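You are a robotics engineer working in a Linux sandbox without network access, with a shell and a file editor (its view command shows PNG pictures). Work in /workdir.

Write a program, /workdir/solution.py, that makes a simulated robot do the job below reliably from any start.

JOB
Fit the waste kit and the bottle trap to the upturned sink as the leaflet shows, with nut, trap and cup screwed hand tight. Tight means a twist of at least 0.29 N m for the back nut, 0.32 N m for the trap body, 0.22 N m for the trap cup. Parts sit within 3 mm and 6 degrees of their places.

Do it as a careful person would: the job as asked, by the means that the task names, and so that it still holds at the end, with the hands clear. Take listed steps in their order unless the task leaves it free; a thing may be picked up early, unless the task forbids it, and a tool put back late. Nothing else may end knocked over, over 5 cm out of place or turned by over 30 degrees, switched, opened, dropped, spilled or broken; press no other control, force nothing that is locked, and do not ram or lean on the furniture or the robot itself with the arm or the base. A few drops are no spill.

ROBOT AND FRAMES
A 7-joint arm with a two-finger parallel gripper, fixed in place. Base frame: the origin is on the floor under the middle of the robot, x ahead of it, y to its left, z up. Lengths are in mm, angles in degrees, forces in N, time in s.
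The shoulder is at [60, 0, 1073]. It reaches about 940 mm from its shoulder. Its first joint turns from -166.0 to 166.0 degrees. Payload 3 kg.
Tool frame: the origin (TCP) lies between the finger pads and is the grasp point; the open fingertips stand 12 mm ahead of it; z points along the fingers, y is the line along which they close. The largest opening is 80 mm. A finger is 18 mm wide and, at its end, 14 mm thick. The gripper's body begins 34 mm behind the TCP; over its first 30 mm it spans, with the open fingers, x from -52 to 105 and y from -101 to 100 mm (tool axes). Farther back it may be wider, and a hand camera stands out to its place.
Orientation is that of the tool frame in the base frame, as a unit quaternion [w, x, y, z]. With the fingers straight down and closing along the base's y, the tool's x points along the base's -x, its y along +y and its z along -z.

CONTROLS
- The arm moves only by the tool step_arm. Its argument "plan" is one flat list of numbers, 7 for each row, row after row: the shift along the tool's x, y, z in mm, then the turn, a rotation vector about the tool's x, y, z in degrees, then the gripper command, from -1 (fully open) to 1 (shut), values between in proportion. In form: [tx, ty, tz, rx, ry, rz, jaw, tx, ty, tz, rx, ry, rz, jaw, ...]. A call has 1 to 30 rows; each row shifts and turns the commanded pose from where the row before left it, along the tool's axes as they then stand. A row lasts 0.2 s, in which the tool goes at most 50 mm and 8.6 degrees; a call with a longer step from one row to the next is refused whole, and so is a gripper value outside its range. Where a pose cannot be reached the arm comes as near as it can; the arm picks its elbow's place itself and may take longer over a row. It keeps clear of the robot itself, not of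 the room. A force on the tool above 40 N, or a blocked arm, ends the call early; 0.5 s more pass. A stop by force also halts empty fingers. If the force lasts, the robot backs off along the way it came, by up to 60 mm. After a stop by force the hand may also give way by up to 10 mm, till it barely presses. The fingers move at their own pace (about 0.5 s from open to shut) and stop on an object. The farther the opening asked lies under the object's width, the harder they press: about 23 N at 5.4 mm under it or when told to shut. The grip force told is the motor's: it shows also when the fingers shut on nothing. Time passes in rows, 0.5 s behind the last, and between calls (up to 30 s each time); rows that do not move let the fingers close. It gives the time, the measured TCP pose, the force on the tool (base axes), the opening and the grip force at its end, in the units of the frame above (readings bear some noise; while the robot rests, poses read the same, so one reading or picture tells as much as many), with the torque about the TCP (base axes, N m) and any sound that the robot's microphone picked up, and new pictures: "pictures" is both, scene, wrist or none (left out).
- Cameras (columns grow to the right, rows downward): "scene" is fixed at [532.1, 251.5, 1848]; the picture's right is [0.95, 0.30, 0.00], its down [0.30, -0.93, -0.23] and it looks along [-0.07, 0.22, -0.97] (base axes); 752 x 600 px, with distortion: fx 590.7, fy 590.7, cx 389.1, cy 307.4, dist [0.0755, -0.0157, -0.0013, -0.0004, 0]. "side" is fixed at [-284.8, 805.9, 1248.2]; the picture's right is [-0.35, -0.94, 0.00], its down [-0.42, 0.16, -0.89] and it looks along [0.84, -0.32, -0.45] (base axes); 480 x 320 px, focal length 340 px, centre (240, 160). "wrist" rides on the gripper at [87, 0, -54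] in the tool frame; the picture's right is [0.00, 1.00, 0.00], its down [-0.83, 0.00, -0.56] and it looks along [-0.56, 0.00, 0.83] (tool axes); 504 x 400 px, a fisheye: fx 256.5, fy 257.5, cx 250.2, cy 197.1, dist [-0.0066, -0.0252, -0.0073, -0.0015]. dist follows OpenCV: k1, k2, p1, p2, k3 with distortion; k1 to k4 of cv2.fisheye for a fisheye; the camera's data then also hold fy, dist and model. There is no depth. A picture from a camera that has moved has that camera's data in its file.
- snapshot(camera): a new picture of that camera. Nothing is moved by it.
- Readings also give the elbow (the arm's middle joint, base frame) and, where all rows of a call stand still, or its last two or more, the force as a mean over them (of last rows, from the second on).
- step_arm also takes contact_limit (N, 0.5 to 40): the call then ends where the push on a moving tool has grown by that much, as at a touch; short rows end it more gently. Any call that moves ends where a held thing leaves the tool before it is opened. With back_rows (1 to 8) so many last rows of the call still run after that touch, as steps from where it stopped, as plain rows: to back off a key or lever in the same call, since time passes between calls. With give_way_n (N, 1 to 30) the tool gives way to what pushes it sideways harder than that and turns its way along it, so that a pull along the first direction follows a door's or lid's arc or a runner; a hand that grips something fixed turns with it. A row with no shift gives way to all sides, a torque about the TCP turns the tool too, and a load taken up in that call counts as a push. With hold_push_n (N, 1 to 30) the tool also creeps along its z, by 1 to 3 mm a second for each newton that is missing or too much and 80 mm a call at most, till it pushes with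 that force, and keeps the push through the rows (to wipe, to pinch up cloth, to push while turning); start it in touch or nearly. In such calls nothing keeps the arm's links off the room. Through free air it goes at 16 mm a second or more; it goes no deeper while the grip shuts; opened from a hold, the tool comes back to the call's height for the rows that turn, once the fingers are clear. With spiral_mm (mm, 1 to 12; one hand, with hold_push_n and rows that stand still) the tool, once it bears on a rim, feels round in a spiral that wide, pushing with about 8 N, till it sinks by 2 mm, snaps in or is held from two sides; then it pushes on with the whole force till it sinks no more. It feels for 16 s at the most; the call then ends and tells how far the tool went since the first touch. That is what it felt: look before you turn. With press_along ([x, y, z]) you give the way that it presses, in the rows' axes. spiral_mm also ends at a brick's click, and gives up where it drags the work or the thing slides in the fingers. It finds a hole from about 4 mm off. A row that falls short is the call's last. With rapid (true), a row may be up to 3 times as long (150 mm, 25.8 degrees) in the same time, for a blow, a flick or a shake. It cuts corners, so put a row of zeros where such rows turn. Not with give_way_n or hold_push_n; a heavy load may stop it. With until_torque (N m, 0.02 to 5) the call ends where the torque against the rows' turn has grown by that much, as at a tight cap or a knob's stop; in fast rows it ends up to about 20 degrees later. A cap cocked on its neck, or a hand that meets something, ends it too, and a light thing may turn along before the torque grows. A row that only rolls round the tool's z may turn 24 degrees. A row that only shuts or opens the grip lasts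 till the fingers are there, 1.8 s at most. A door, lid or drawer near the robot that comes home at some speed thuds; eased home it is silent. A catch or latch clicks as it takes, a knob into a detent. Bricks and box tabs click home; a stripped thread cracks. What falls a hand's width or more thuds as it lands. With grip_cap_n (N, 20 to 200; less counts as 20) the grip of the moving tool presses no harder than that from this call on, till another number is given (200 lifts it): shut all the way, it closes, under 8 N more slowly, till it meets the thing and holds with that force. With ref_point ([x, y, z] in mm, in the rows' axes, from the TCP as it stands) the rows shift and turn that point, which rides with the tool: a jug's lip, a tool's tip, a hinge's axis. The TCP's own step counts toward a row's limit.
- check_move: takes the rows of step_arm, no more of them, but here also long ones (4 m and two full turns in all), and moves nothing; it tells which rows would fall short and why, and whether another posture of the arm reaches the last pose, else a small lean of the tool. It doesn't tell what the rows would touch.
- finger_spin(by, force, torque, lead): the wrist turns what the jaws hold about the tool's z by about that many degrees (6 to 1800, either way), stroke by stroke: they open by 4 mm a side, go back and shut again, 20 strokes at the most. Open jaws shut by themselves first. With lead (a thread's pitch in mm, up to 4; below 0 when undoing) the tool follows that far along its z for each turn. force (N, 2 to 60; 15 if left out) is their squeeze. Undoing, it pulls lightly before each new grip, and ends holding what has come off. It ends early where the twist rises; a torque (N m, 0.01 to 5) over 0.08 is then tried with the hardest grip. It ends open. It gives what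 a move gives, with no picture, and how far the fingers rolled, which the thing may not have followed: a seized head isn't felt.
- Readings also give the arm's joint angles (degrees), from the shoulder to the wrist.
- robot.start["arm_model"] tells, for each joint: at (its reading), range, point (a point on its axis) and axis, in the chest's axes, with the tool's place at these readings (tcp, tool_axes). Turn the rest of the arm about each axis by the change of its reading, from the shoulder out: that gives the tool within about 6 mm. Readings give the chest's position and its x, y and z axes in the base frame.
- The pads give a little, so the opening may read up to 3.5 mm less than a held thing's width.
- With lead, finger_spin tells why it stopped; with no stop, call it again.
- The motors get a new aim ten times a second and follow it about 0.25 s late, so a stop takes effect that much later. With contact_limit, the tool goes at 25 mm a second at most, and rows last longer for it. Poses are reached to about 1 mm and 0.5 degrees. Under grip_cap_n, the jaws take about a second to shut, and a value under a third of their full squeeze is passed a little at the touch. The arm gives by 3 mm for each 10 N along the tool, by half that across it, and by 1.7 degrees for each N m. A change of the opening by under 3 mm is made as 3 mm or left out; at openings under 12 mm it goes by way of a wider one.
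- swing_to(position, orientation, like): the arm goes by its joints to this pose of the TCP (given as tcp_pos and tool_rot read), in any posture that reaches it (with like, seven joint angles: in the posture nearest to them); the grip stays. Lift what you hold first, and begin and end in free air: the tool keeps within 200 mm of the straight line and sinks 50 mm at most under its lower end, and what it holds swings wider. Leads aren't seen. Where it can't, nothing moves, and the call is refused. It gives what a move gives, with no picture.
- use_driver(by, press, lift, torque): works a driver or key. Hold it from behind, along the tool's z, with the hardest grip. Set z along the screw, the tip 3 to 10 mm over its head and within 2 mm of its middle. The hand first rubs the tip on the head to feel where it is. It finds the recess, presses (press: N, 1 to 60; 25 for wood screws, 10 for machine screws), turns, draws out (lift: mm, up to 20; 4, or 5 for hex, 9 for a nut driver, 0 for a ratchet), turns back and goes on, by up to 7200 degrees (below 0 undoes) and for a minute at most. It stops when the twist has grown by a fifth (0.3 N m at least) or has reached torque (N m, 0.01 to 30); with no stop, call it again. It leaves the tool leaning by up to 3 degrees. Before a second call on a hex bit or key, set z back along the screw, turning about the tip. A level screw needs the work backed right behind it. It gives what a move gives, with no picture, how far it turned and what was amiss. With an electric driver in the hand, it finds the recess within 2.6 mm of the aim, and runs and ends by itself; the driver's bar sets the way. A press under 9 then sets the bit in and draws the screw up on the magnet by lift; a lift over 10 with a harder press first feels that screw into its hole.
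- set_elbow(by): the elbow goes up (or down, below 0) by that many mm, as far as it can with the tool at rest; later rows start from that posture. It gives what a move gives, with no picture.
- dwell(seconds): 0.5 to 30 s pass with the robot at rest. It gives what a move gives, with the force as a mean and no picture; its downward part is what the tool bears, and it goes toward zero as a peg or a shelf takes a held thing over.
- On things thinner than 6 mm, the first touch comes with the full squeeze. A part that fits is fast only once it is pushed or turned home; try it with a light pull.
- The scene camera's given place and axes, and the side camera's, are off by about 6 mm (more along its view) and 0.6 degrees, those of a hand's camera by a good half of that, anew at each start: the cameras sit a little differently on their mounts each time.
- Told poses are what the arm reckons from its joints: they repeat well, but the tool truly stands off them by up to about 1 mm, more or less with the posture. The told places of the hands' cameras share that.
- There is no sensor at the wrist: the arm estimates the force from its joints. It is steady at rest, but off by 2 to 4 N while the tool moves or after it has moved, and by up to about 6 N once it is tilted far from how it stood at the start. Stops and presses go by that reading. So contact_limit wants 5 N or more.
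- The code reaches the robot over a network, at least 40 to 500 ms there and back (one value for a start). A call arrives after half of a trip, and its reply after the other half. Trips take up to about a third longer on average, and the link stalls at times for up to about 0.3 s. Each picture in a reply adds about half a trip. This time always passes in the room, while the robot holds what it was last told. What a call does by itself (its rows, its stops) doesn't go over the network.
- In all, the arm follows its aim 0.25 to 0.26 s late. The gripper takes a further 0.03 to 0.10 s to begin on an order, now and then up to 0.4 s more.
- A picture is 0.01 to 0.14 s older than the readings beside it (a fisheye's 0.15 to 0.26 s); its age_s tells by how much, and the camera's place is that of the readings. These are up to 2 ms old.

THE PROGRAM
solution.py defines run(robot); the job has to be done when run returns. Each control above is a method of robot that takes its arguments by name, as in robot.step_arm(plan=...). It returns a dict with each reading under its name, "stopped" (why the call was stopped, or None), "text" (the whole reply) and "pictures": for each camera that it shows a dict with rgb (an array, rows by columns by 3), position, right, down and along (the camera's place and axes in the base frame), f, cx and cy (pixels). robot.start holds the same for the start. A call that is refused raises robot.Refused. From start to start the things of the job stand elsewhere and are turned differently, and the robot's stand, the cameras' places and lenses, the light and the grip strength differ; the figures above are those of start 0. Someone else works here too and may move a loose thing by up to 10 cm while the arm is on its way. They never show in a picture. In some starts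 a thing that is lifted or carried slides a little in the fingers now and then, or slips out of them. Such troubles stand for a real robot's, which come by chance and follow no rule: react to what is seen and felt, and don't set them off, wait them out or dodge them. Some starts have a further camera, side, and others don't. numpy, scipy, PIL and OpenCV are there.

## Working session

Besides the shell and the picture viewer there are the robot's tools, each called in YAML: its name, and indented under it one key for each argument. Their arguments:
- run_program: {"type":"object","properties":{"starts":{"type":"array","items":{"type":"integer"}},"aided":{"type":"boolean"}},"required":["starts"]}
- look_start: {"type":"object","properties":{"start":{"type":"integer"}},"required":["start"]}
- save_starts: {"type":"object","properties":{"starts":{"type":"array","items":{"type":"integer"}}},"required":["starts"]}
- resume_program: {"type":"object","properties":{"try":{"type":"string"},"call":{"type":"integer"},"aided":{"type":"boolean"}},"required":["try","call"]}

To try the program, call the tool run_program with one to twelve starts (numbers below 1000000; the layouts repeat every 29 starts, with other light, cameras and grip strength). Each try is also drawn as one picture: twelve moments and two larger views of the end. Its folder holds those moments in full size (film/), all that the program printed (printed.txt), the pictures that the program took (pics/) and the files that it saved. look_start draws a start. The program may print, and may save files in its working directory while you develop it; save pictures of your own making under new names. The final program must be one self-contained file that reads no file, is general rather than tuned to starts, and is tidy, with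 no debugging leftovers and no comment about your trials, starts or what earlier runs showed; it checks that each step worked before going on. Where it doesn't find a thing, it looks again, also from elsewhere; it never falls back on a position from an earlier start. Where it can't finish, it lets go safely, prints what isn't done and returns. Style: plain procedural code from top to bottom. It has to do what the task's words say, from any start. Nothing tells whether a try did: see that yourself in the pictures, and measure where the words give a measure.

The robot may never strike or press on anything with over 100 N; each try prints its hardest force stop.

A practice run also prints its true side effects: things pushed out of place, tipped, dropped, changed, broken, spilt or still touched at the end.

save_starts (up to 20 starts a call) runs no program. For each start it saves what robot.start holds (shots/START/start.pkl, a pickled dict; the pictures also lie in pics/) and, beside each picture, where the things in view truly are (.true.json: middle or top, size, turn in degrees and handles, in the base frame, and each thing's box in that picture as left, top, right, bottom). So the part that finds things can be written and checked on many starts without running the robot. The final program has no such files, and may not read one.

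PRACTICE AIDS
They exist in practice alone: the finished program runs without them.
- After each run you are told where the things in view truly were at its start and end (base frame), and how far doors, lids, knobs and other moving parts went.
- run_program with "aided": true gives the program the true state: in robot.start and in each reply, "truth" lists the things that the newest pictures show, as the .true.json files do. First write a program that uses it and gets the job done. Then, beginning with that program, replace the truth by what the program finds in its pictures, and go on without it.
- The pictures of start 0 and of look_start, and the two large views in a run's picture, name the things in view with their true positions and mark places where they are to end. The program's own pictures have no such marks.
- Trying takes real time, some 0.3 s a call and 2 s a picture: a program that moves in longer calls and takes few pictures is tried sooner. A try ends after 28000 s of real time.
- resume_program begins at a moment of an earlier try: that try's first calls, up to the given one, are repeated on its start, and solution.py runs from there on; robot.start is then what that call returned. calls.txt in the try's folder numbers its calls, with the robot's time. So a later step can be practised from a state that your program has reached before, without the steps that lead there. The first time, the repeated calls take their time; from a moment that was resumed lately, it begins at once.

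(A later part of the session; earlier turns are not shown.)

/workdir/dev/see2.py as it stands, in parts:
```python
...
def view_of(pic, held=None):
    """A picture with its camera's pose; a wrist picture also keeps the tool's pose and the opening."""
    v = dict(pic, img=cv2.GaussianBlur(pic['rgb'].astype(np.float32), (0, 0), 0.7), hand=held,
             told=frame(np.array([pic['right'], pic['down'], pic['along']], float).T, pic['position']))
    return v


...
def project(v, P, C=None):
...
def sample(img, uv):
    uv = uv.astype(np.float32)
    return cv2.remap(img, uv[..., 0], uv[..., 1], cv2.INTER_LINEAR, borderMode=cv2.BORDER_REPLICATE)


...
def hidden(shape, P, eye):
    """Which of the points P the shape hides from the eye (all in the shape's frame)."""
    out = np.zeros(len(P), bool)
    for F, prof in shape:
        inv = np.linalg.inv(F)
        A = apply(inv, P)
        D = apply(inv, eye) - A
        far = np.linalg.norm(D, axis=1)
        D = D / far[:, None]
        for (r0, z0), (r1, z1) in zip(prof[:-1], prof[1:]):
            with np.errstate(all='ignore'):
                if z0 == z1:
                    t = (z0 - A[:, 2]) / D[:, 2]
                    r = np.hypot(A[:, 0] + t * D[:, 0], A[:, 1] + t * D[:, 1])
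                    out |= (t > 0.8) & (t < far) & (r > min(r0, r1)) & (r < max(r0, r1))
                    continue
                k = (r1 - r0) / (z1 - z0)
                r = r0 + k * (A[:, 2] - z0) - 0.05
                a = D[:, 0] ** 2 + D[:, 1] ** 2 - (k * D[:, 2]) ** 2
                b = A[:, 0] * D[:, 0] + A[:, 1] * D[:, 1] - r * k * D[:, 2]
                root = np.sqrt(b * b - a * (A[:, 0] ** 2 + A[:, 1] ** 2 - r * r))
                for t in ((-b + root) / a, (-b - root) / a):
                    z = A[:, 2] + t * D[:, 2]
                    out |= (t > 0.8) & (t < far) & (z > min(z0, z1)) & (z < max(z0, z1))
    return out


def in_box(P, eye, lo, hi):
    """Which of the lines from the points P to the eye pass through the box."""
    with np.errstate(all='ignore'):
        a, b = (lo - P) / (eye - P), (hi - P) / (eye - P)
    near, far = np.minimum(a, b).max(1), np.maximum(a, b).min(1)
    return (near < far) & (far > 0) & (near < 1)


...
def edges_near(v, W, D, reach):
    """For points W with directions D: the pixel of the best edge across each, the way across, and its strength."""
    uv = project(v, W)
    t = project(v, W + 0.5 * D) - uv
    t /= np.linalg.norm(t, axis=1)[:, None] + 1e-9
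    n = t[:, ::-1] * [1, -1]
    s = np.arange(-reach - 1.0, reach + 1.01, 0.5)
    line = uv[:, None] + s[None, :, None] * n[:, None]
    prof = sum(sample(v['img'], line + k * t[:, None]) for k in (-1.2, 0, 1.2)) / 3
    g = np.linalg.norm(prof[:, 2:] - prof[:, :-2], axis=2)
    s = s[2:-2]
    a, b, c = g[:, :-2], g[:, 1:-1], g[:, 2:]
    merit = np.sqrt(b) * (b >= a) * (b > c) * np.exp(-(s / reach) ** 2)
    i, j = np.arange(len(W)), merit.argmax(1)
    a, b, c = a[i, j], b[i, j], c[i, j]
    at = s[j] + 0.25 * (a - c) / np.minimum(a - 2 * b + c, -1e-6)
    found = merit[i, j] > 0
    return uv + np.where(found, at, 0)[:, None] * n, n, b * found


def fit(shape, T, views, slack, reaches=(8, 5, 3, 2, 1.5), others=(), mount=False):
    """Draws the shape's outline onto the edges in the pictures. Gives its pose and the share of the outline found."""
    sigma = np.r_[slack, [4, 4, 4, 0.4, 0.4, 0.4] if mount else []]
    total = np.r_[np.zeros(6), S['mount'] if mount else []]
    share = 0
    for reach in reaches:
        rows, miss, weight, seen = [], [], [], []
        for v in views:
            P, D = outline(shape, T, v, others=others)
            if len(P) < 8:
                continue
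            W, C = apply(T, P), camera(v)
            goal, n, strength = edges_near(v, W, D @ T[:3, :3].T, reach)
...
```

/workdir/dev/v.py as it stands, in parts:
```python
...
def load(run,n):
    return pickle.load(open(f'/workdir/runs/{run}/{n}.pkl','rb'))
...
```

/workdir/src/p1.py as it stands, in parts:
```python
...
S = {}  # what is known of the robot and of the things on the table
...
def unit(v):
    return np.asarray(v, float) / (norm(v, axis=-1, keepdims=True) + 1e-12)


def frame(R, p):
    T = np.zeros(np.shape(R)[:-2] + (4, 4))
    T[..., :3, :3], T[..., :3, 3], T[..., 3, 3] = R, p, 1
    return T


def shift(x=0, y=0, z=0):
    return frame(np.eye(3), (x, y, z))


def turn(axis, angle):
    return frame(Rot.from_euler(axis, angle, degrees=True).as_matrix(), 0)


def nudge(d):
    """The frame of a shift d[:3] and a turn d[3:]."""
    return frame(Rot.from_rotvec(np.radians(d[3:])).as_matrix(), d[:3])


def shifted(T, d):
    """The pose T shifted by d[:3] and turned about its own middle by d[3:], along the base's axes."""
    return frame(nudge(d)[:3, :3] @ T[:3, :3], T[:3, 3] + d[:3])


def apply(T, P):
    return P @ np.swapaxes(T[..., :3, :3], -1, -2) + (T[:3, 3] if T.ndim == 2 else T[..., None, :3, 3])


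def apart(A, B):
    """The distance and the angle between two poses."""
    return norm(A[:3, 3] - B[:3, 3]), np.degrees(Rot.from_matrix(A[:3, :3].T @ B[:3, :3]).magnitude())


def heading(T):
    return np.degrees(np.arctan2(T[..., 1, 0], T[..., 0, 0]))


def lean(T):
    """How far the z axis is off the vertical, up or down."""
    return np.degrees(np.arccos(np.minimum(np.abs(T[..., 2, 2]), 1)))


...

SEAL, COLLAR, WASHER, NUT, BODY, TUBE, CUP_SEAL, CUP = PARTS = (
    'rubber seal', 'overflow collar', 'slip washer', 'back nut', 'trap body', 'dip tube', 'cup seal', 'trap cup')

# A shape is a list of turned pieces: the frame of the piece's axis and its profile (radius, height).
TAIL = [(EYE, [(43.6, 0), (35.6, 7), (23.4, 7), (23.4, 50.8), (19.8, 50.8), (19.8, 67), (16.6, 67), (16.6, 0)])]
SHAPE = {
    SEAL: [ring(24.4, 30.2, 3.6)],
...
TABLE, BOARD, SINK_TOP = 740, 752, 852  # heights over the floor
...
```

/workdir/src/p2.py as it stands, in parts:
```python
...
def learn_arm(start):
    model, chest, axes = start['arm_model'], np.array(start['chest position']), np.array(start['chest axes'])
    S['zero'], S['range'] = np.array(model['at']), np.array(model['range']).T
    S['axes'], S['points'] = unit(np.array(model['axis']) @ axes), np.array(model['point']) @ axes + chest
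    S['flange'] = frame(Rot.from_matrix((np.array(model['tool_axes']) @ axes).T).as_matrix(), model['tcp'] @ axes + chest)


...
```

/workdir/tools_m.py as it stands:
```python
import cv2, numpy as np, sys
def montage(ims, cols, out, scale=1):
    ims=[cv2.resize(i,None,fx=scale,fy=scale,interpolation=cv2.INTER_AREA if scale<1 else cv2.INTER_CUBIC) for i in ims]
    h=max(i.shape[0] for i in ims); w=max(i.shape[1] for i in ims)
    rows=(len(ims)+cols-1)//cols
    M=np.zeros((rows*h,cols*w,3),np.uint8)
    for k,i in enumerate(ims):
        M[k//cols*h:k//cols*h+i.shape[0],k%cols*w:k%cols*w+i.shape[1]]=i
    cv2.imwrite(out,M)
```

View /workdir/tmp/m.png

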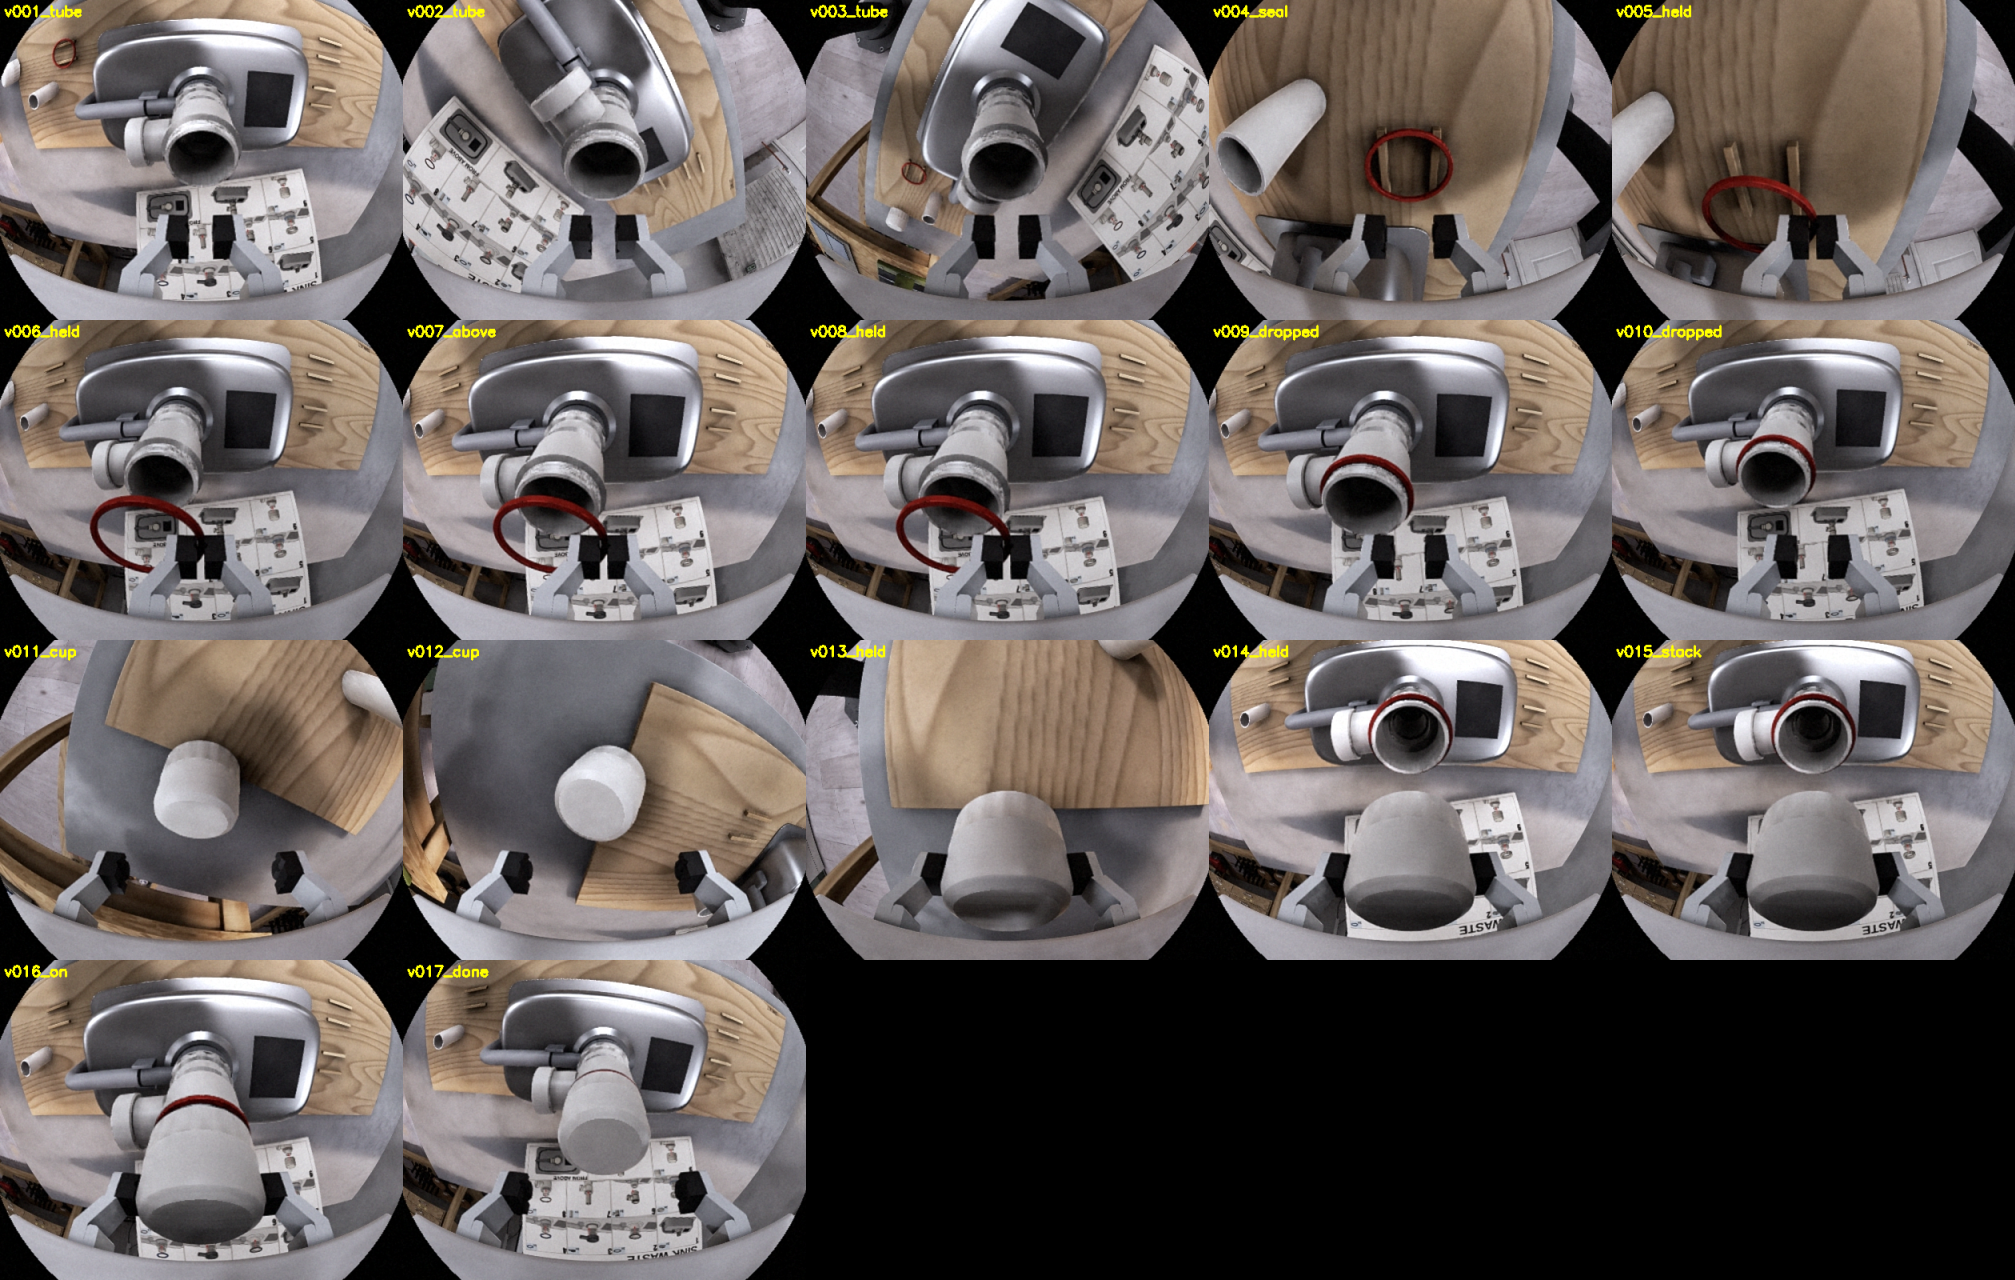

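```bash
cd /workdir
cat > dev/o.py <<'E'
import sys,pickle,glob,json,time
sys.path.insert(0,'/workdir')
from tools_m import montage
import os
for f in ('p1','p2','p3','p4','p5'):
    if os.path.exists(f'/workdir/src/{f}.py'): exec(compile(open(f'/workdir/src/{f}.py').read(),f,'exec'))
if not os.path.exists('/workdir/src/p3.py'): exec(open('/workdir/dev/see2.py').read())
np.set_printoptions(suppress=True, linewidth=200, precision=2)
S.update(mount=np.zeros(6),at={},on={},held=None,off={'wrist':np.zeros(6),'scene':np.zeros(6)})
learn_arm(pickle.load(open('/workdir/shots/0/start.pkl','rb')))
def lv(f,scene=False):
    d=pickle.load(open(glob.glob(f'/workdir/runs/{f}*.pkl')[0],'rb'))
    v=view_of(d['pic'],None if d['pic']['rgb'].shape[1]>600 else (frame(d['R'],d['p']),d['w']))
    v['truth']={t['name']:t for t in d.get('truth') or []}
    return v
def ortho(v,F,x0,x1,y0,y1,px,grid=10):
    X,Y=np.meshgrid(np.arange(x0,x1,px),np.arange(y1,y0,-px))
    im=sample(v['rgb'],project(v,apply(F,np.dstack([X,Y,0*X]).reshape(-1,3))).reshape(*X.shape,2))[:,:,::-1].copy()
    for x in range(int(np.ceil(x0/grid))*grid,x1,grid):
        for y in range(int(np.ceil(y0/grid))*grid,y1,grid):
            cv2.circle(im,(int((x-x0)/px),int((y1-y)/px)),2 if x%(5*grid)==0 and y%(5*grid)==0 else 0,(0,0,255) if x==0 or y==0 else (0,255,0),-1)
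    return im
E
cat > tmp/a.py <<'E'
exec(open('/workdir/dev/o.py').read())
S['mount']=np.array([-0.86, 1.54, 1.75, 0.05, 0.3, 0.2])
K=shift(495.3,580.3,852)@turn('z',-45)
v=lv('011_start9/v004')
a=ortho(v,K,-210,210,-130,130,0.45)
b=ortho(v,K@shift(z=-99),-210,210,-130,130,0.45)
v=lv('011_start9/v005'); B=shift(474,559,760)@turn('z',-45)
c=ortho(v,B,-350,-150,-130,130,0.45)
d=ortho(v,K@shift(z=-99),-250,-100,-130,130,0.45)
montage([a,b,c,d],2,'tmp/m.png')
for k in range(29,41):
    for n in ('over45',):
        t=lv(f'010_start{k}/{n}')['truth']; print(k,[(t[x]['centre'],t[x]['yaw'],t[x]['size']) for x in ('sink leaflet','sink kit board') if x in t])
E
python3 tmp/a.py
```

```text
29 [([474.0, 559.0, 750.0], -45.0, [880.0, 320.0, 20.0])]
30 [([438.0, 453.0, 750.0], -45.0, [880.0, 320.0, 20.0])]
31 [([368.0, 382.0, 750.0], -45.0, [880.0, 320.0, 20.0])]
32 [([641.0, 616.0, 873.0], -47.0, [420.0, 193.0, 265.0]), ([509.0, 311.0, 750.0], -45.0, [880.0, 320.0, 20.0])]
33 [([474.0, 488.0, 750.0], -45.0, [880.0, 320.0, 20.0])]
34 [([403.0, 488.0, 750.0], -45.0, [880.0, 320.0, 20.0])]
35 [([438.0, 453.0, 750.0], -45.0, [880.0, 320.0, 20.0])]
36 [([438.0, 453.0, 750.0], -45.0, [880.0, 320.0, 20.0])]
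37 [([509.0, 382.0, 750.0], -45.0, [880.0, 320.0, 20.0])]
38 [([474.0, 559.0, 750.0], -45.0, [880.0, 320.0, 20.0])]
39 [([403.0, 488.0, 750.0], -45.0, [880.0, 320.0, 20.0])]
40 [([367.0, 523.0, 750.0], -45.0, [880.0, 320.0, 20.0])]
```

View /workdir/tmp/m.png

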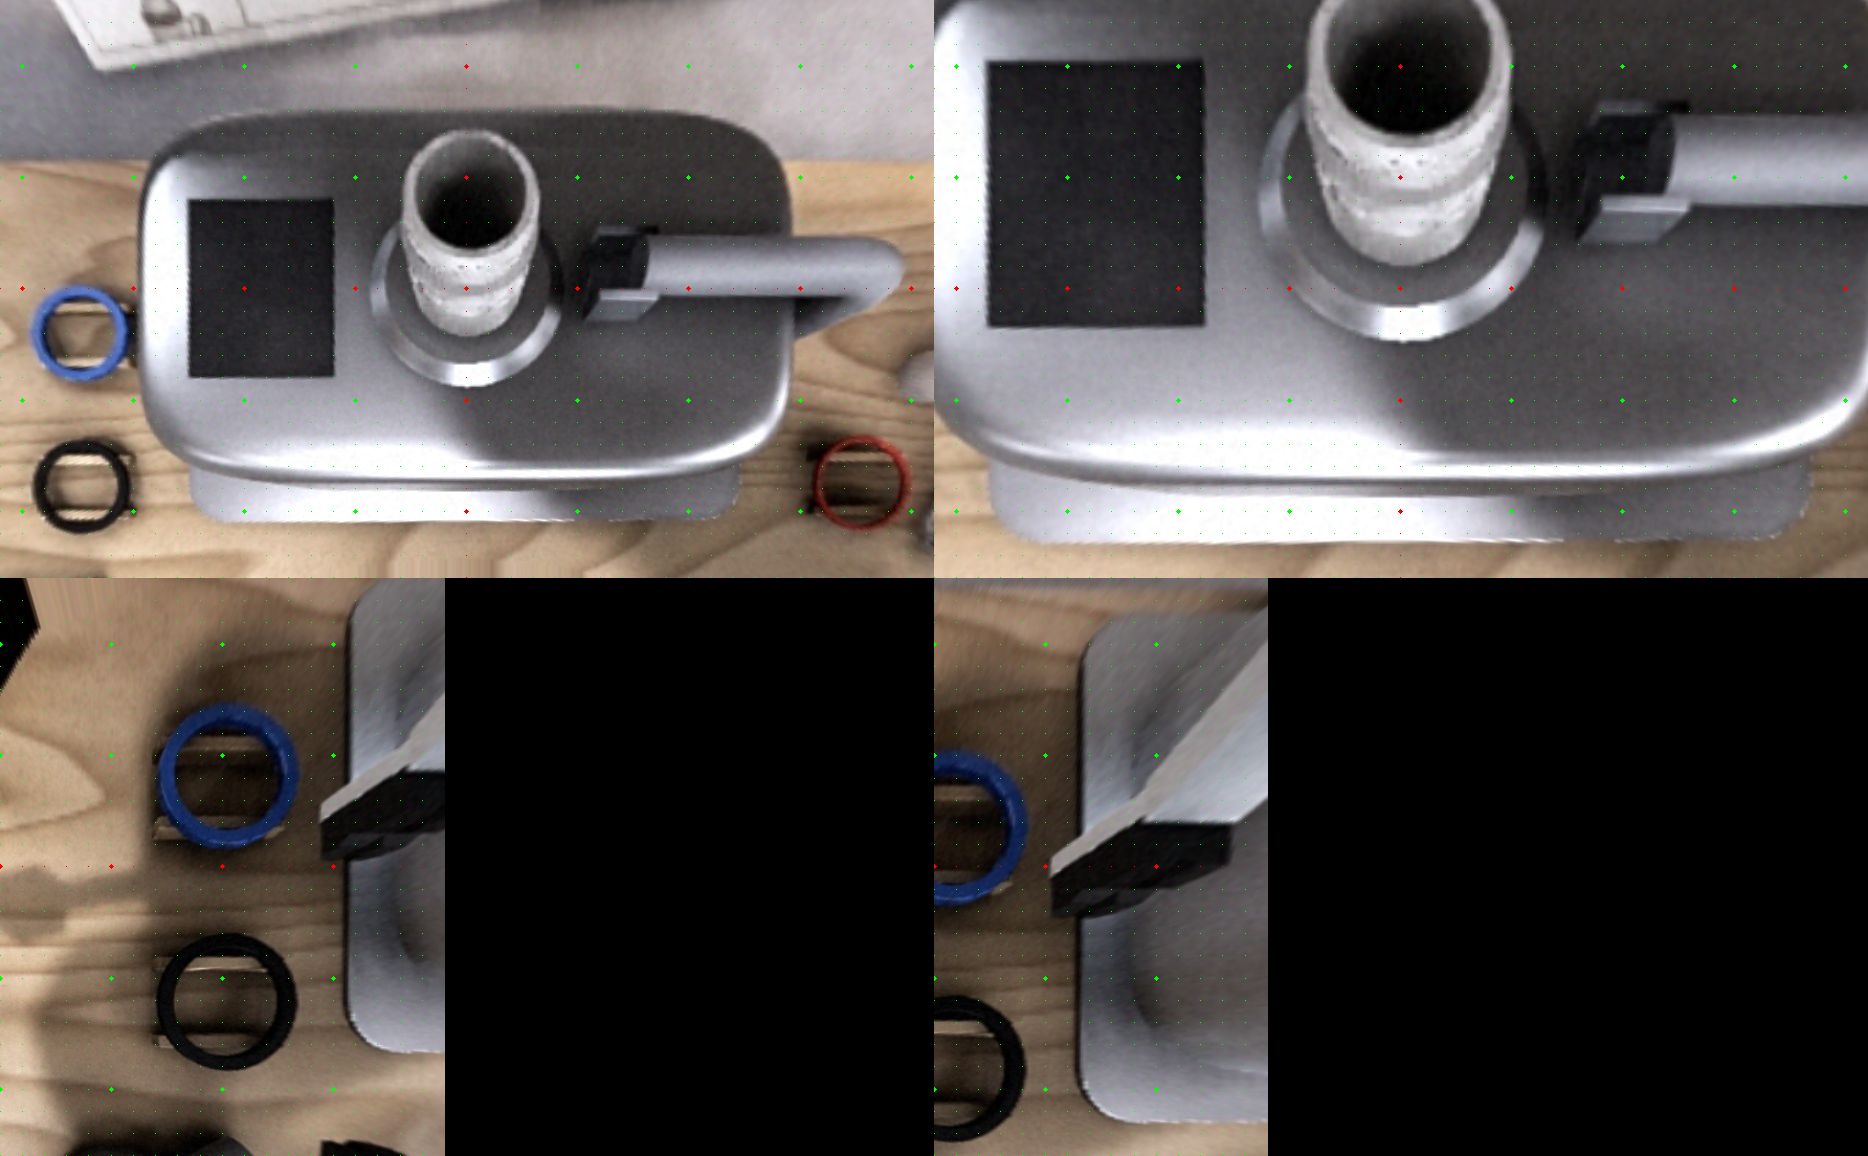

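```bash
cd /workdir/src; python3 - <<'E'
s=open('p1.py').read()
s=s.replace('''SEAL, COLLAR, WASHER''','''def rectangle(x0, x1, y0, y1, z=0, corner=0):
    """The four sides as wires, each short of the corners by so much."""
    return ([(None, [(x0 + corner, y, z), (x1 - corner, y, z)]) for y in (y0, y1)]
            + [(None, [(x, y0 + corner, z), (x, y1 - corner, z)]) for x in (x0, x1)])


SEAL, COLLAR, WASHER''',1)
s=s.replace('''# A shape is a list of turned pieces: the frame of the piece's axis and its profile (radius, height).
''','''# A shape is a list of turned pieces (the frame of the axis, a profile of radii and heights) and wires (None, two ends).
''')
s=s.replace('''SHAPE = {''','''PAD = rectangle(-125, -60, -40, 40)
SINK = TAIL + PAD + rectangle(-185, 185, -114, 114, -98, 25)
PLANK = rectangle(-440, 440, -160, 160)
SHEET = rectangle(-210, 210, 0, 297)
SHAPE = {''',1)
open('p1.py','w').write(s)
E
cat > p3.py <<'E'


# ---------------------------------------------------------------- cameras

def view_of(picture, hand=None):
    """A picture with its camera's told pose; a wrist picture also keeps the tool's pose and the opening."""
    img = cv2.GaussianBlur(picture['rgb'].astype(np.float32), (0, 0), 0.7)
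    told = frame(np.array([picture['right'], picture['down'], picture['along']], float).T, picture['position'])
    return dict(picture, img=img, log=np.log(img + 12), told=told, hand=hand, name='wrist' if hand else 'scene')


def camera(v):
    return v['told'] @ nudge(S['off'][v['name']])


def project(v, P, C=None):
    C = camera(v) if C is None else C
    X = (P - C[:3, 3]) @ C[:3, :3]
    k = v.get('dist', [0] * 5)
    if v.get('model') == 'fisheye':
        r = np.hypot(X[..., 0], X[..., 1]) + 1e-9
        a = np.minimum(np.arctan2(r, X[..., 2]), 1.35)
        s = a * np.polyval([k[3], k[2], k[1], k[0], 1], a * a) / r
        x, y = X[..., 0] * s, X[..., 1] * s
    else:
        x, y = (np.clip(X[..., i] / np.maximum(X[..., 2], 1), -1.2, 1.2) for i in (0, 1))
        r2 = x * x + y * y
        s = np.polyval([k[4], k[1], k[0], 1], r2)
        x, y = x * s + 2 * k[2] * x * y + k[3] * (r2 + 2 * x * x), y * s + k[2] * (r2 + 2 * y * y) + 2 * k[3] * x * y
    return np.stack([v['f'] * x + v['cx'], v.get('fy', v['f']) * y + v['cy']], -1)


def sample(img, uv):
    uv = uv.astype(np.float32)
    return cv2.remap(img, uv[..., 0], uv[..., 1], cv2.INTER_LINEAR, borderMode=cv2.BORDER_REPLICATE)


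def through(P, eye, low, high):
    """Which of the lines from the points P to the eye pass through the box."""
    with np.errstate(all='ignore'):
        a, b = (low - P) / (eye - P), (high - P) / (eye - P)
    near, far = np.minimum(a, b).max(-1), np.maximum(a, b).min(-1)
    return (near < far) & (far > 0) & (near < 1)


def in_sight(v, W):
    """Which of the points W are in the picture, and neither behind the hand nor behind the sink's bowl."""
    uv, eye = project(v, W), camera(v)[:3, 3]
    ok = ((uv > 4) & (uv < np.array(v['img'].shape[1::-1]) - 5)).all(-1)
    boxes = [(S['sink'], (-140, -78, -96), (140, 78, -6))] if 'sink' in S else []
    if v['hand']:
        tool, half = v['hand'][0], v['hand'][1] / 2
        ok &= norm(uv - [v['cx'], v['cy']], axis=-1) < 240
        boxes += [(tool, (-35, -102, -100), (22, 102, -33))]
        for side in (tool, tool @ turn('z', 180)):
            boxes += [(side, (-11, half - 1.5, -14), (11, half + 17, 14)), (side, (-13, half + 2, -36), (13, half + 30, -8))]
    for T, low, high in boxes:
        ok &= ~through(apply(inv(T), W), apply(inv(T), eye), np.array(low), np.array(high))
    return ok


# ---------------------------------------------------------------- outlines

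def hidden(shape, P, eye):
    """Which of the points P the shape hides from the eye (all in the shape's frame)."""
    out = np.zeros(len(P), bool)
    for F, profile in shape:
        if F is None:
            continue
        A, D = apply(inv(F), P), unit(eye - P) @ F[:3, :3]
        (x, y, z), (dx, dy, dz) = A.T[..., None], D.T[..., None]
        (r0, z0), (r1, z1) = np.array(profile[:-1], float).T, np.array(profile[1:], float).T
        with np.errstate(all='ignore'):
            t = (z0 - z) / dz
            r = np.hypot(x + t * dx, y + t * dy)
            hit = (z0 == z1) & (t > 0.8) & ((r - r0) * (r - r1) < 0)
            k = (r1 - r0) / (z1 - z0)
            r = r0 + k * (z - z0) - 0.05
            a, b = dx * dx + dy * dy - (k * dz) ** 2, x * dx + y * dy - r * k * dz
            root = np.sqrt(b * b - a * (x * x + y * y - r * r))
            for t in ((root - b) / a, (-root - b) / a):
                hit |= (t > 0.8) & ((z + t * dz - z0) * (z + t * dz - z1) < 0)
        out |= hit.any(1)
    return out


def circle(r, z, gap):
    a = np.linspace(0, 2 * np.pi, max(1, int(2 * np.pi * r / gap)), endpoint=False)
    return np.c_[r * np.cos(a), r * np.sin(a), z + 0 * a], np.c_[-np.sin(a), np.cos(a), 0 * a]


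def line(ends, gap):
    a, b = np.array(ends, float)
    n = int(norm(b - a) / gap + 0.5)
    return a + (np.arange(n)[:, None] + 0.5) / max(n, 1) * (b - a), np.tile(unit(b - a), (n, 1))


def outline(shape, eye, gap):
    """Points on the shape's edges that are seen from the eye, with their directions (all in the shape's frame)."""
    out = []
    for F, profile in shape:
        if F is None:
            out.append(line(profile, gap))
            continue
        x, y, height = apply(inv(F), eye)
        edges = [circle(r, z, gap) for r, z in dict.fromkeys(profile) if r > 0]
        for (r0, z0), (r1, z1) in zip(profile[:-1], profile[1:]):
            c = (r0 + (r1 - r0) / (z1 - z0) * (height - z0)) / (np.hypot(x, y) + 1e-9) if z1 > z0 else 2
            if abs(c) < 1:
                for a in np.arctan2(y, x) + np.array([1, -1]) * np.arccos(c):
                    edges.append(line([(r * np.cos(a), r * np.sin(a), z) for r, z in ((r0, z0), (r1, z1))], gap))
        out += [(apply(F, P), D @ F[:3, :3].T) for P, D in edges]
    P, D = (np.vstack(x) for x in zip(*out))
    keep = ~hidden(shape, P, eye)
    return P[keep], D[keep]


def skin(shape, eye, gap):
    """Points on the shape's outer faces that are seen from the eye (all in the shape's frame)."""
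    P = np.vstack([apply(F, circle(r, z, gap)[0]) for F, profile in shape for a, b in zip(profile[:-1], profile[1:]) if b[1] >= a[1]
                   for r, z, _ in line([(*a, 0), (*b, 0)], min(gap, 0.01 + np.hypot(b[0] - a[0], b[1] - a[1])))[0]])
    return P[~hidden(shape, P, eye)]


def unhidden(v, W, others):
    """Which of the points W the picture shows, with the other shapes at their poses."""
    ok, eye = in_sight(v, W), camera(v)[:3, 3]
    for shape, T in others:
        ok &= ~hidden(shape, apply(inv(T), W), apply(inv(T), eye))
    return ok


def edges_near(v, W, D, reach):
    """For points W with directions D: the pixel of the best edge across each, the way across, and its strength."""
    uv = project(v, W)
    along = unit(project(v, W + 0.5 * D) - uv)
    across = along[:, ::-1] * [1, -1]
    s = np.arange(-reach - 1.0, reach + 1.01, 0.5)
    path = uv[:, None] + s[None, :, None] * across[:, None]
    colours = sum(sample(v['img'], path + k * along[:, None]) for k in (-1.2, 0, 1.2)) / 3
    slope = norm(colours[:, 2:] - colours[:, :-2], axis=2)
    s, a, b, c = s[2:-2], slope[:, :-2], slope[:, 1:-1], slope[:, 2:]
    merit = np.sqrt(b) * (b >= a) * (b > c) * np.exp(-(s / reach) ** 2)
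    i, j = np.arange(len(W)), merit.argmax(1)
    a, b, c, found = a[i, j], b[i, j], c[i, j], merit[i, j] > 0
    at = s[j] + 0.25 * (a - c) / np.minimum(a - 2 * b + c, -1e-6)
    return uv + np.where(found, at, 0)[:, None] * across, across, b * found


def fit(shape, T, views, slack, reaches=(8, 6, 4, 3, 2, 1.5), others=(), mount=None, gap=3):
    """Draws the shape's outline onto the edges in the pictures. Gives its pose and the share of the outline found.

    slack tells how far the pose may be off; with mount, the camera's own pose is corrected too, within that slack.
    """
    name, share = views[0]['name'], 0
    sigma = np.r_[slack, mount or []]
    total = np.r_[np.zeros(6), S['off'][name] if mount else []]
    for reach in reaches:
        rows = []
        for v in views:
            C = camera(v)
            P, D = outline(shape, apply(inv(T), C[:3, 3]), gap)
            ok = unhidden(v, apply(T, P), others)
            if ok.sum() < 8:
                continue
            W, D = apply(T, P[ok]), D[ok] @ T[:3, :3].T
            goal, across, strength = edges_near(v, W, D, reach)
            uv = project(v, W, C)
            pull = ((project(v, W + 0.01 * np.eye(3)[:, None], C) - uv) * across).sum(2).T / 0.01
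            J = [pull, np.radians(np.cross(W - T[:3, 3], pull))]
            if mount:
                J += [-pull @ C[:3, :3], -np.radians(np.cross(W - C[:3, 3], pull)) @ C[:3, :3]]
            rows.append(np.c_[np.hstack(J), ((goal - uv) * across).sum(1), strength])
        if not rows:
            return T, 0
        rows = np.vstack(rows)
        J, miss, strength = rows[:, :-2], rows[:, -2], rows[:, -1]
        d = np.zeros(len(sigma))
        for _ in range(6):
            w = 0.5 * np.clip((strength - 4) / 20, 0, 1) / (1 + ((miss - J @ d) / (0.35 * reach)) ** 2) ** 2
            d = np.linalg.solve(J.T @ (J * w[:, None]) + np.diag(sigma ** -2.0), J.T @ (w * miss) - total / sigma ** 2)
        total += d
        T = shifted(T, d[:6])
        if mount:
            S['off'][name] = total[6:].copy()
        share = np.mean((strength > 6) & (np.abs(miss - J @ d) < 1))
    return T, share


# ---------------------------------------------------------------- colours and search

def tints(v):
    """Each pixel's red over green, green over blue and brightness, as logarithms, taken against the board's wood."""
    if 'tints' not in v:
        W = apply(S['board'], np.mgrid[-430:431:8, -150:151:8, :1].reshape(3, -1).T)
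        W = W[in_sight(v, W) & (np.abs(apply(inv(S['sink']), W)[:, :2]) > (195, 122)).any(1)]
        tint = v['log'] @ np.float32([[1, 0, 0], [-1, 1, 1], [0, -1, 0]])
        weights = norm(W - camera(v)[:3, 3], axis=1) ** -2.0
        if len(W) > 20:
            wood = sample(tint, project(v, W)[None])[0]
            S['wood', v['name']] = np.quantile(wood, 0.5, axis=0, weights=weights, method='inverted_cdf')
        v['tints'] = tint - S['wood', v['name']]
    return v['tints']


def likeness(v, name):
    """How well each pixel has the part's colour, from 0 to 1."""
    if name not in v:
        low, high = np.float32(COLOUR[name]).T
        off = np.maximum(np.maximum(low - tints(v), tints(v) - high), 0) / np.float32([0.06, 0.06, 0.15])
        v[name] = np.exp(-(off ** 2).sum(2))
    return v[name]


def layer(v, W, pitch, name):
    """The picture as it falls on the level grid W: how sharp an edge runs in each of eight directions, and the likeness."""
    uv = project(v, W)
    blur = 0.4 * norm(uv[len(uv) // 2, uv.shape[1] // 2] - uv[len(uv) // 2 - 1, uv.shape[1] // 2])
    flat = sample(cv2.GaussianBlur(v['log'], (0, 0), max(blur, 0.1)), uv)
    gx, gy = (cv2.Sobel(flat, -1, *d) / 4 for d in ((0, 1), (1, 0)))
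    c, s = (gx * gx - gy * gy).sum(2), (2 * gx * gy).sum(2)
    m = np.hypot(c, s) + 1e-9
    out = [cv2.dilate(np.maximum(c * np.cos(a) + s * np.sin(a), 0) ** 2 / m / (m + 0.05), np.ones((3, 3)))
           for a in np.float32(np.arange(8) * np.pi / 4)]
    out.append(sample(likeness(v, name), uv) if name else 0 * m)
    return np.float32(out) * in_sight(v, W)


def search(shape, poses, v, area, half, pitch, name=None, gap=6, count=4):
    """Slides the shape, in each of the poses, over the level area. Gives the best places with their scores.

    The poses stand about the area's origin, and half gives the area's half sizes.
    """
    eye = apply(inv(area), camera(v)[:3, 3])
    size = 2 * np.ceil(np.array(half) / pitch).astype(int) + 1
    rim = int((norm(outline(shape, np.array([1e3, 1e3, 1e3]), 20)[0], axis=1).max() + 30) / pitch)
    corner = -pitch * (size // 2 + rim)
    grid = np.moveaxis(np.indices(size + 2 * rim), 0, 2) * pitch + corner
    tiles = [np.linspace(0, n, int(n * pitch / (0.4 * eye[2])) + 2).astype(int) for n in size]
    layers, found = {}, []
    for i0, i1, j0, j1 in [(*a, *b) for a in zip(tiles[0][:-1], tiles[0][1:]) for b in zip(tiles[1][:-1], tiles[1][1:])]:
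        cell = np.array([i0 + i1, j0 + j1]) // 2
        for pose in poses:
            T = shift(*(cell - size // 2) * pitch) @ pose
            P, D = outline(shape, apply(inv(T), eye), gap)
            n = len(P)
            P = apply(T, np.vstack([P, skin(shape, apply(inv(T), eye), 2 * gap)]) if name else P)
            ray, z = (P - eye) / (P - eye)[:, 2:], np.round(P[:, 2] / (5 * pitch)) * 5 * pitch
            D = D @ T[:3, :3].T
            D = D - D[:, 2:] * ray[:n]
            kinds = np.r_[(np.round(np.arctan2(D[:, 1], D[:, 0]) * 8 / np.pi).astype(int) + 4) % 8, np.full(len(P) - n, 8)]
            cells = np.round(((P + (z - P[:, 2])[:, None] * ray)[:, :2] - corner) / pitch).astype(int) - cell
            sums = np.zeros((2, i1 - i0, j1 - j0), np.float32)
            for (i, j), height, kind in zip(np.clip(cells, 0, 2 * rim), z, kinds):
                if height not in layers:
                    layers[height] = layer(v, apply(area, np.dstack([grid, np.full(grid.shape[:2], height)])), pitch, name)
                sums[kind // 8] += layers[height][kind, i + i0:i + i1, j + j0:j + j1]
            score = sums[0] / n * (sums[1] / max(1, len(P) - n) if name else 1)
            for _ in range(2):
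                i, j = np.unravel_index(score.argmax(), score.shape)
                found.append((score[i, j], area @ shift(*(np.array([i0 + i, j0 + j]) - size // 2) * pitch) @ pose))
                score[max(0, i - 10):i + 11, max(0, j - 10):j + 11] = 0
    best = []
    for score, T in sorted(found, key=lambda f: -f[0]):
        if len(best) < count and all((np.array(apart(T, U)) > (15, 25)).any() for _, U in best):
            best.append((score, T))
    return best
E
cat > ../tmp/a.py <<'E'
exec(open('/workdir/dev/o.py').read())
ims=[]
for k in range(29,41):
    S.pop('sink',None)
    v=lv(f'010_start{k}/scene'); tr=lv(f'010_start{k}/over45')['truth']
    t0=time.time()
    C=camera(v); aim=C[:3,3]+C[:3,2]*(BOARD-C[2,3])/C[2,2]
    r=search(PLANK,[turn('z',a) for a in np.arange(-135,45,1.5)],v,shift(*aim),(350,350),7,gap=20,count=2)
    B,q=fit(PLANK,r[0][1],[v],[10,10,.1,.01,.01,2],gap=10)
    t1=time.time()
    r2=search(SINK,[shift(z=100)@turn('z',a+b) for a in (0,180) for b in range(-12,13,3)],v,B,(200,80),3,count=2)
    K,q2=fit(SINK,r2[0][1],[v],[5,5,.1,.01,.01,2],gap=5)
    t2=time.time()
    r3=search(SHEET,[shift(z=-12)@turn('z',a)@turn('x',63) for a in range(-30,31,2)],v,B@shift(0,270),(250,130),5,gap=12,count=2)
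    L,q3=fit(SHEET,r3[0][1],[v],[10,10,10,5,5,5],gap=6)
    print(k,np.round(aim),f'{r[0][0]:.2f} {r[1][0]:.2f} {q:.2f}',B[:2,3]-tr['sink kit board']['centre'][:2],f'{heading(B):.1f} | {r2[0][0]:.2f} {r2[1][0]:.2f} {q2:.2f}',(inv(B)@K)[:2,3],f'{heading(K):.1f} | {r3[0][0]:.2f} {r3[1][0]:.2f} {q3:.2f}',(inv(B)@L)[:3,3],f'{heading(L):.1f} {lean(L):.1f}',f'{t1-t0:.1f} {t2-t1:.1f} {time.time()-t2:.1f}')
    im=v['rgb'][:,:,::-1].copy()
    for sh,T in ((PLANK,B),(SINK,K),(SHEET,L)):
        for u in project(v,apply(T,outline(sh,apply(inv(T),C[:3,3]),8)[0])): cv2.circle(im,tuple(np.round(u).astype(int).tolist()),1,(0,255,0),-1)
    ims.append(im)
montage(ims[:6],3,'/workdir/tmp/m.png',0.85)
E
python3 ../tmp/a.py
```

```text
29 [505. 514. 752.] 0.74 0.67 0.94 [-6.18  5.77] -44.3 | 0.77 0.65 0.82 [ 1.08 29.54] -44.2 | 0.90 0.66 1.00 [149.22 265.39  -1.24] -37.7 59.5 0.3 0.2 0.2
30 [536. 410. 752.] 0.74 0.68 0.67 [ 9.   -7.88] -45.1 | 0.83 0.72 0.76 [-4.63 31.5 ] -44.5 | 0.79 0.67 0.70 [-51.24 266.78   1.32] -42.2 61.7 0.3 0.2 0.2
31 [354. 435. 752.] 0.74 0.70 0.85 [3.72 4.37] -45.2 | 0.85 0.75 0.88 [-1.53 29.58] -45.2 | 0.89 0.73 0.83 [-143.29  258.68  -11.15] -58.2 60.4 0.3 0.2 0.2
32 [472. 307. 752.] 0.78 0.71 0.62 [-1.17  9.74] -45.2 | 0.73 0.62 0.78 [ 4.24 28.7 ] -45.2 | 0.81 0.71 0.78 [-126.19  223.14  -23.47] -45.3 60.4 0.3 0.1 0.2
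33 [475. 428. 752.] 0.80 0.69 0.74 [  1.69 -15.68] -45.4 | 0.78 0.67 0.87 [-3.83 30.18] -44.9 | 0.88 0.63 0.78 [ 86.91 250.83  -9.47] -58.5 61.3 0.3 0.2 0.2
34 [453. 453. 752.] 0.80 0.72 0.72 [12.26  0.21] -45.3 | 0.81 0.70 0.87 [-3.85 28.85] -45.4 | 0.68 0.65 0.83 [-120.67  248.03  -14.11] -41.5 60.9 0.3 0.1 0.2
35 [472. 400. 752.] 0.82 0.70 0.65 [-9.72 -5.04] -45.0 | 0.79 0.68 0.80 [-2.55 28.76] -45.2 | 0.80 0.68 1.00 [-76.48 225.21 -17.18] -38.2 58.5 0.3 0.2 0.2
36 [473. 494. 752.] 0.75 0.64 0.72 [-10.1   14.81] -44.6 | 0.78 0.67 0.84 [ 4.59 29.13] -44.7 | 0.74 0.59 1.00 [ -6.68 290.72  -6.14] -40.2 58.9 0.3 0.1 0.2
37 [481. 405. 752.] 0.79 0.61 0.62 [14.87 -4.21] -44.9 | 0.77 0.67 0.72 [-5.76 28.02] -44.7 | 0.82 0.72 1.00 [-50.94 244.73  -6.9 ] -59.5 59.6 0.3 0.2 0.2
38 [469. 422. 752.] 0.82 0.69 0.78 [-3.22  0.51] -45.0 | 0.77 0.66 0.66 [ 2.76 30.97] -44.4 | 0.88 0.63 0.66 [-41.6  267.7    4.13] -33.6 62.2 0.3 0.1 0.2
39 [356. 442. 752.] 0.75 0.68 0.72 [-1.35 -0.12] -44.7 | 0.82 0.72 0.87 [-0.44 29.77] -44.8 | 0.58 0.54 0.93 [ -8.44 289.25 -17.34] -50.9 62.5 0.3 0.1 0.2
40 [372. 507. 752.] 0.84 0.74 0.77 [ 6.91 -5.74] -45.5 | 0.82 0.71 0.70 [-3.49 29.64] -45.3 | 0.92 0.73 1.00 [-114.64  240.92   -8.79] -53.7 58.5 0.3 0.1 0.2
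```

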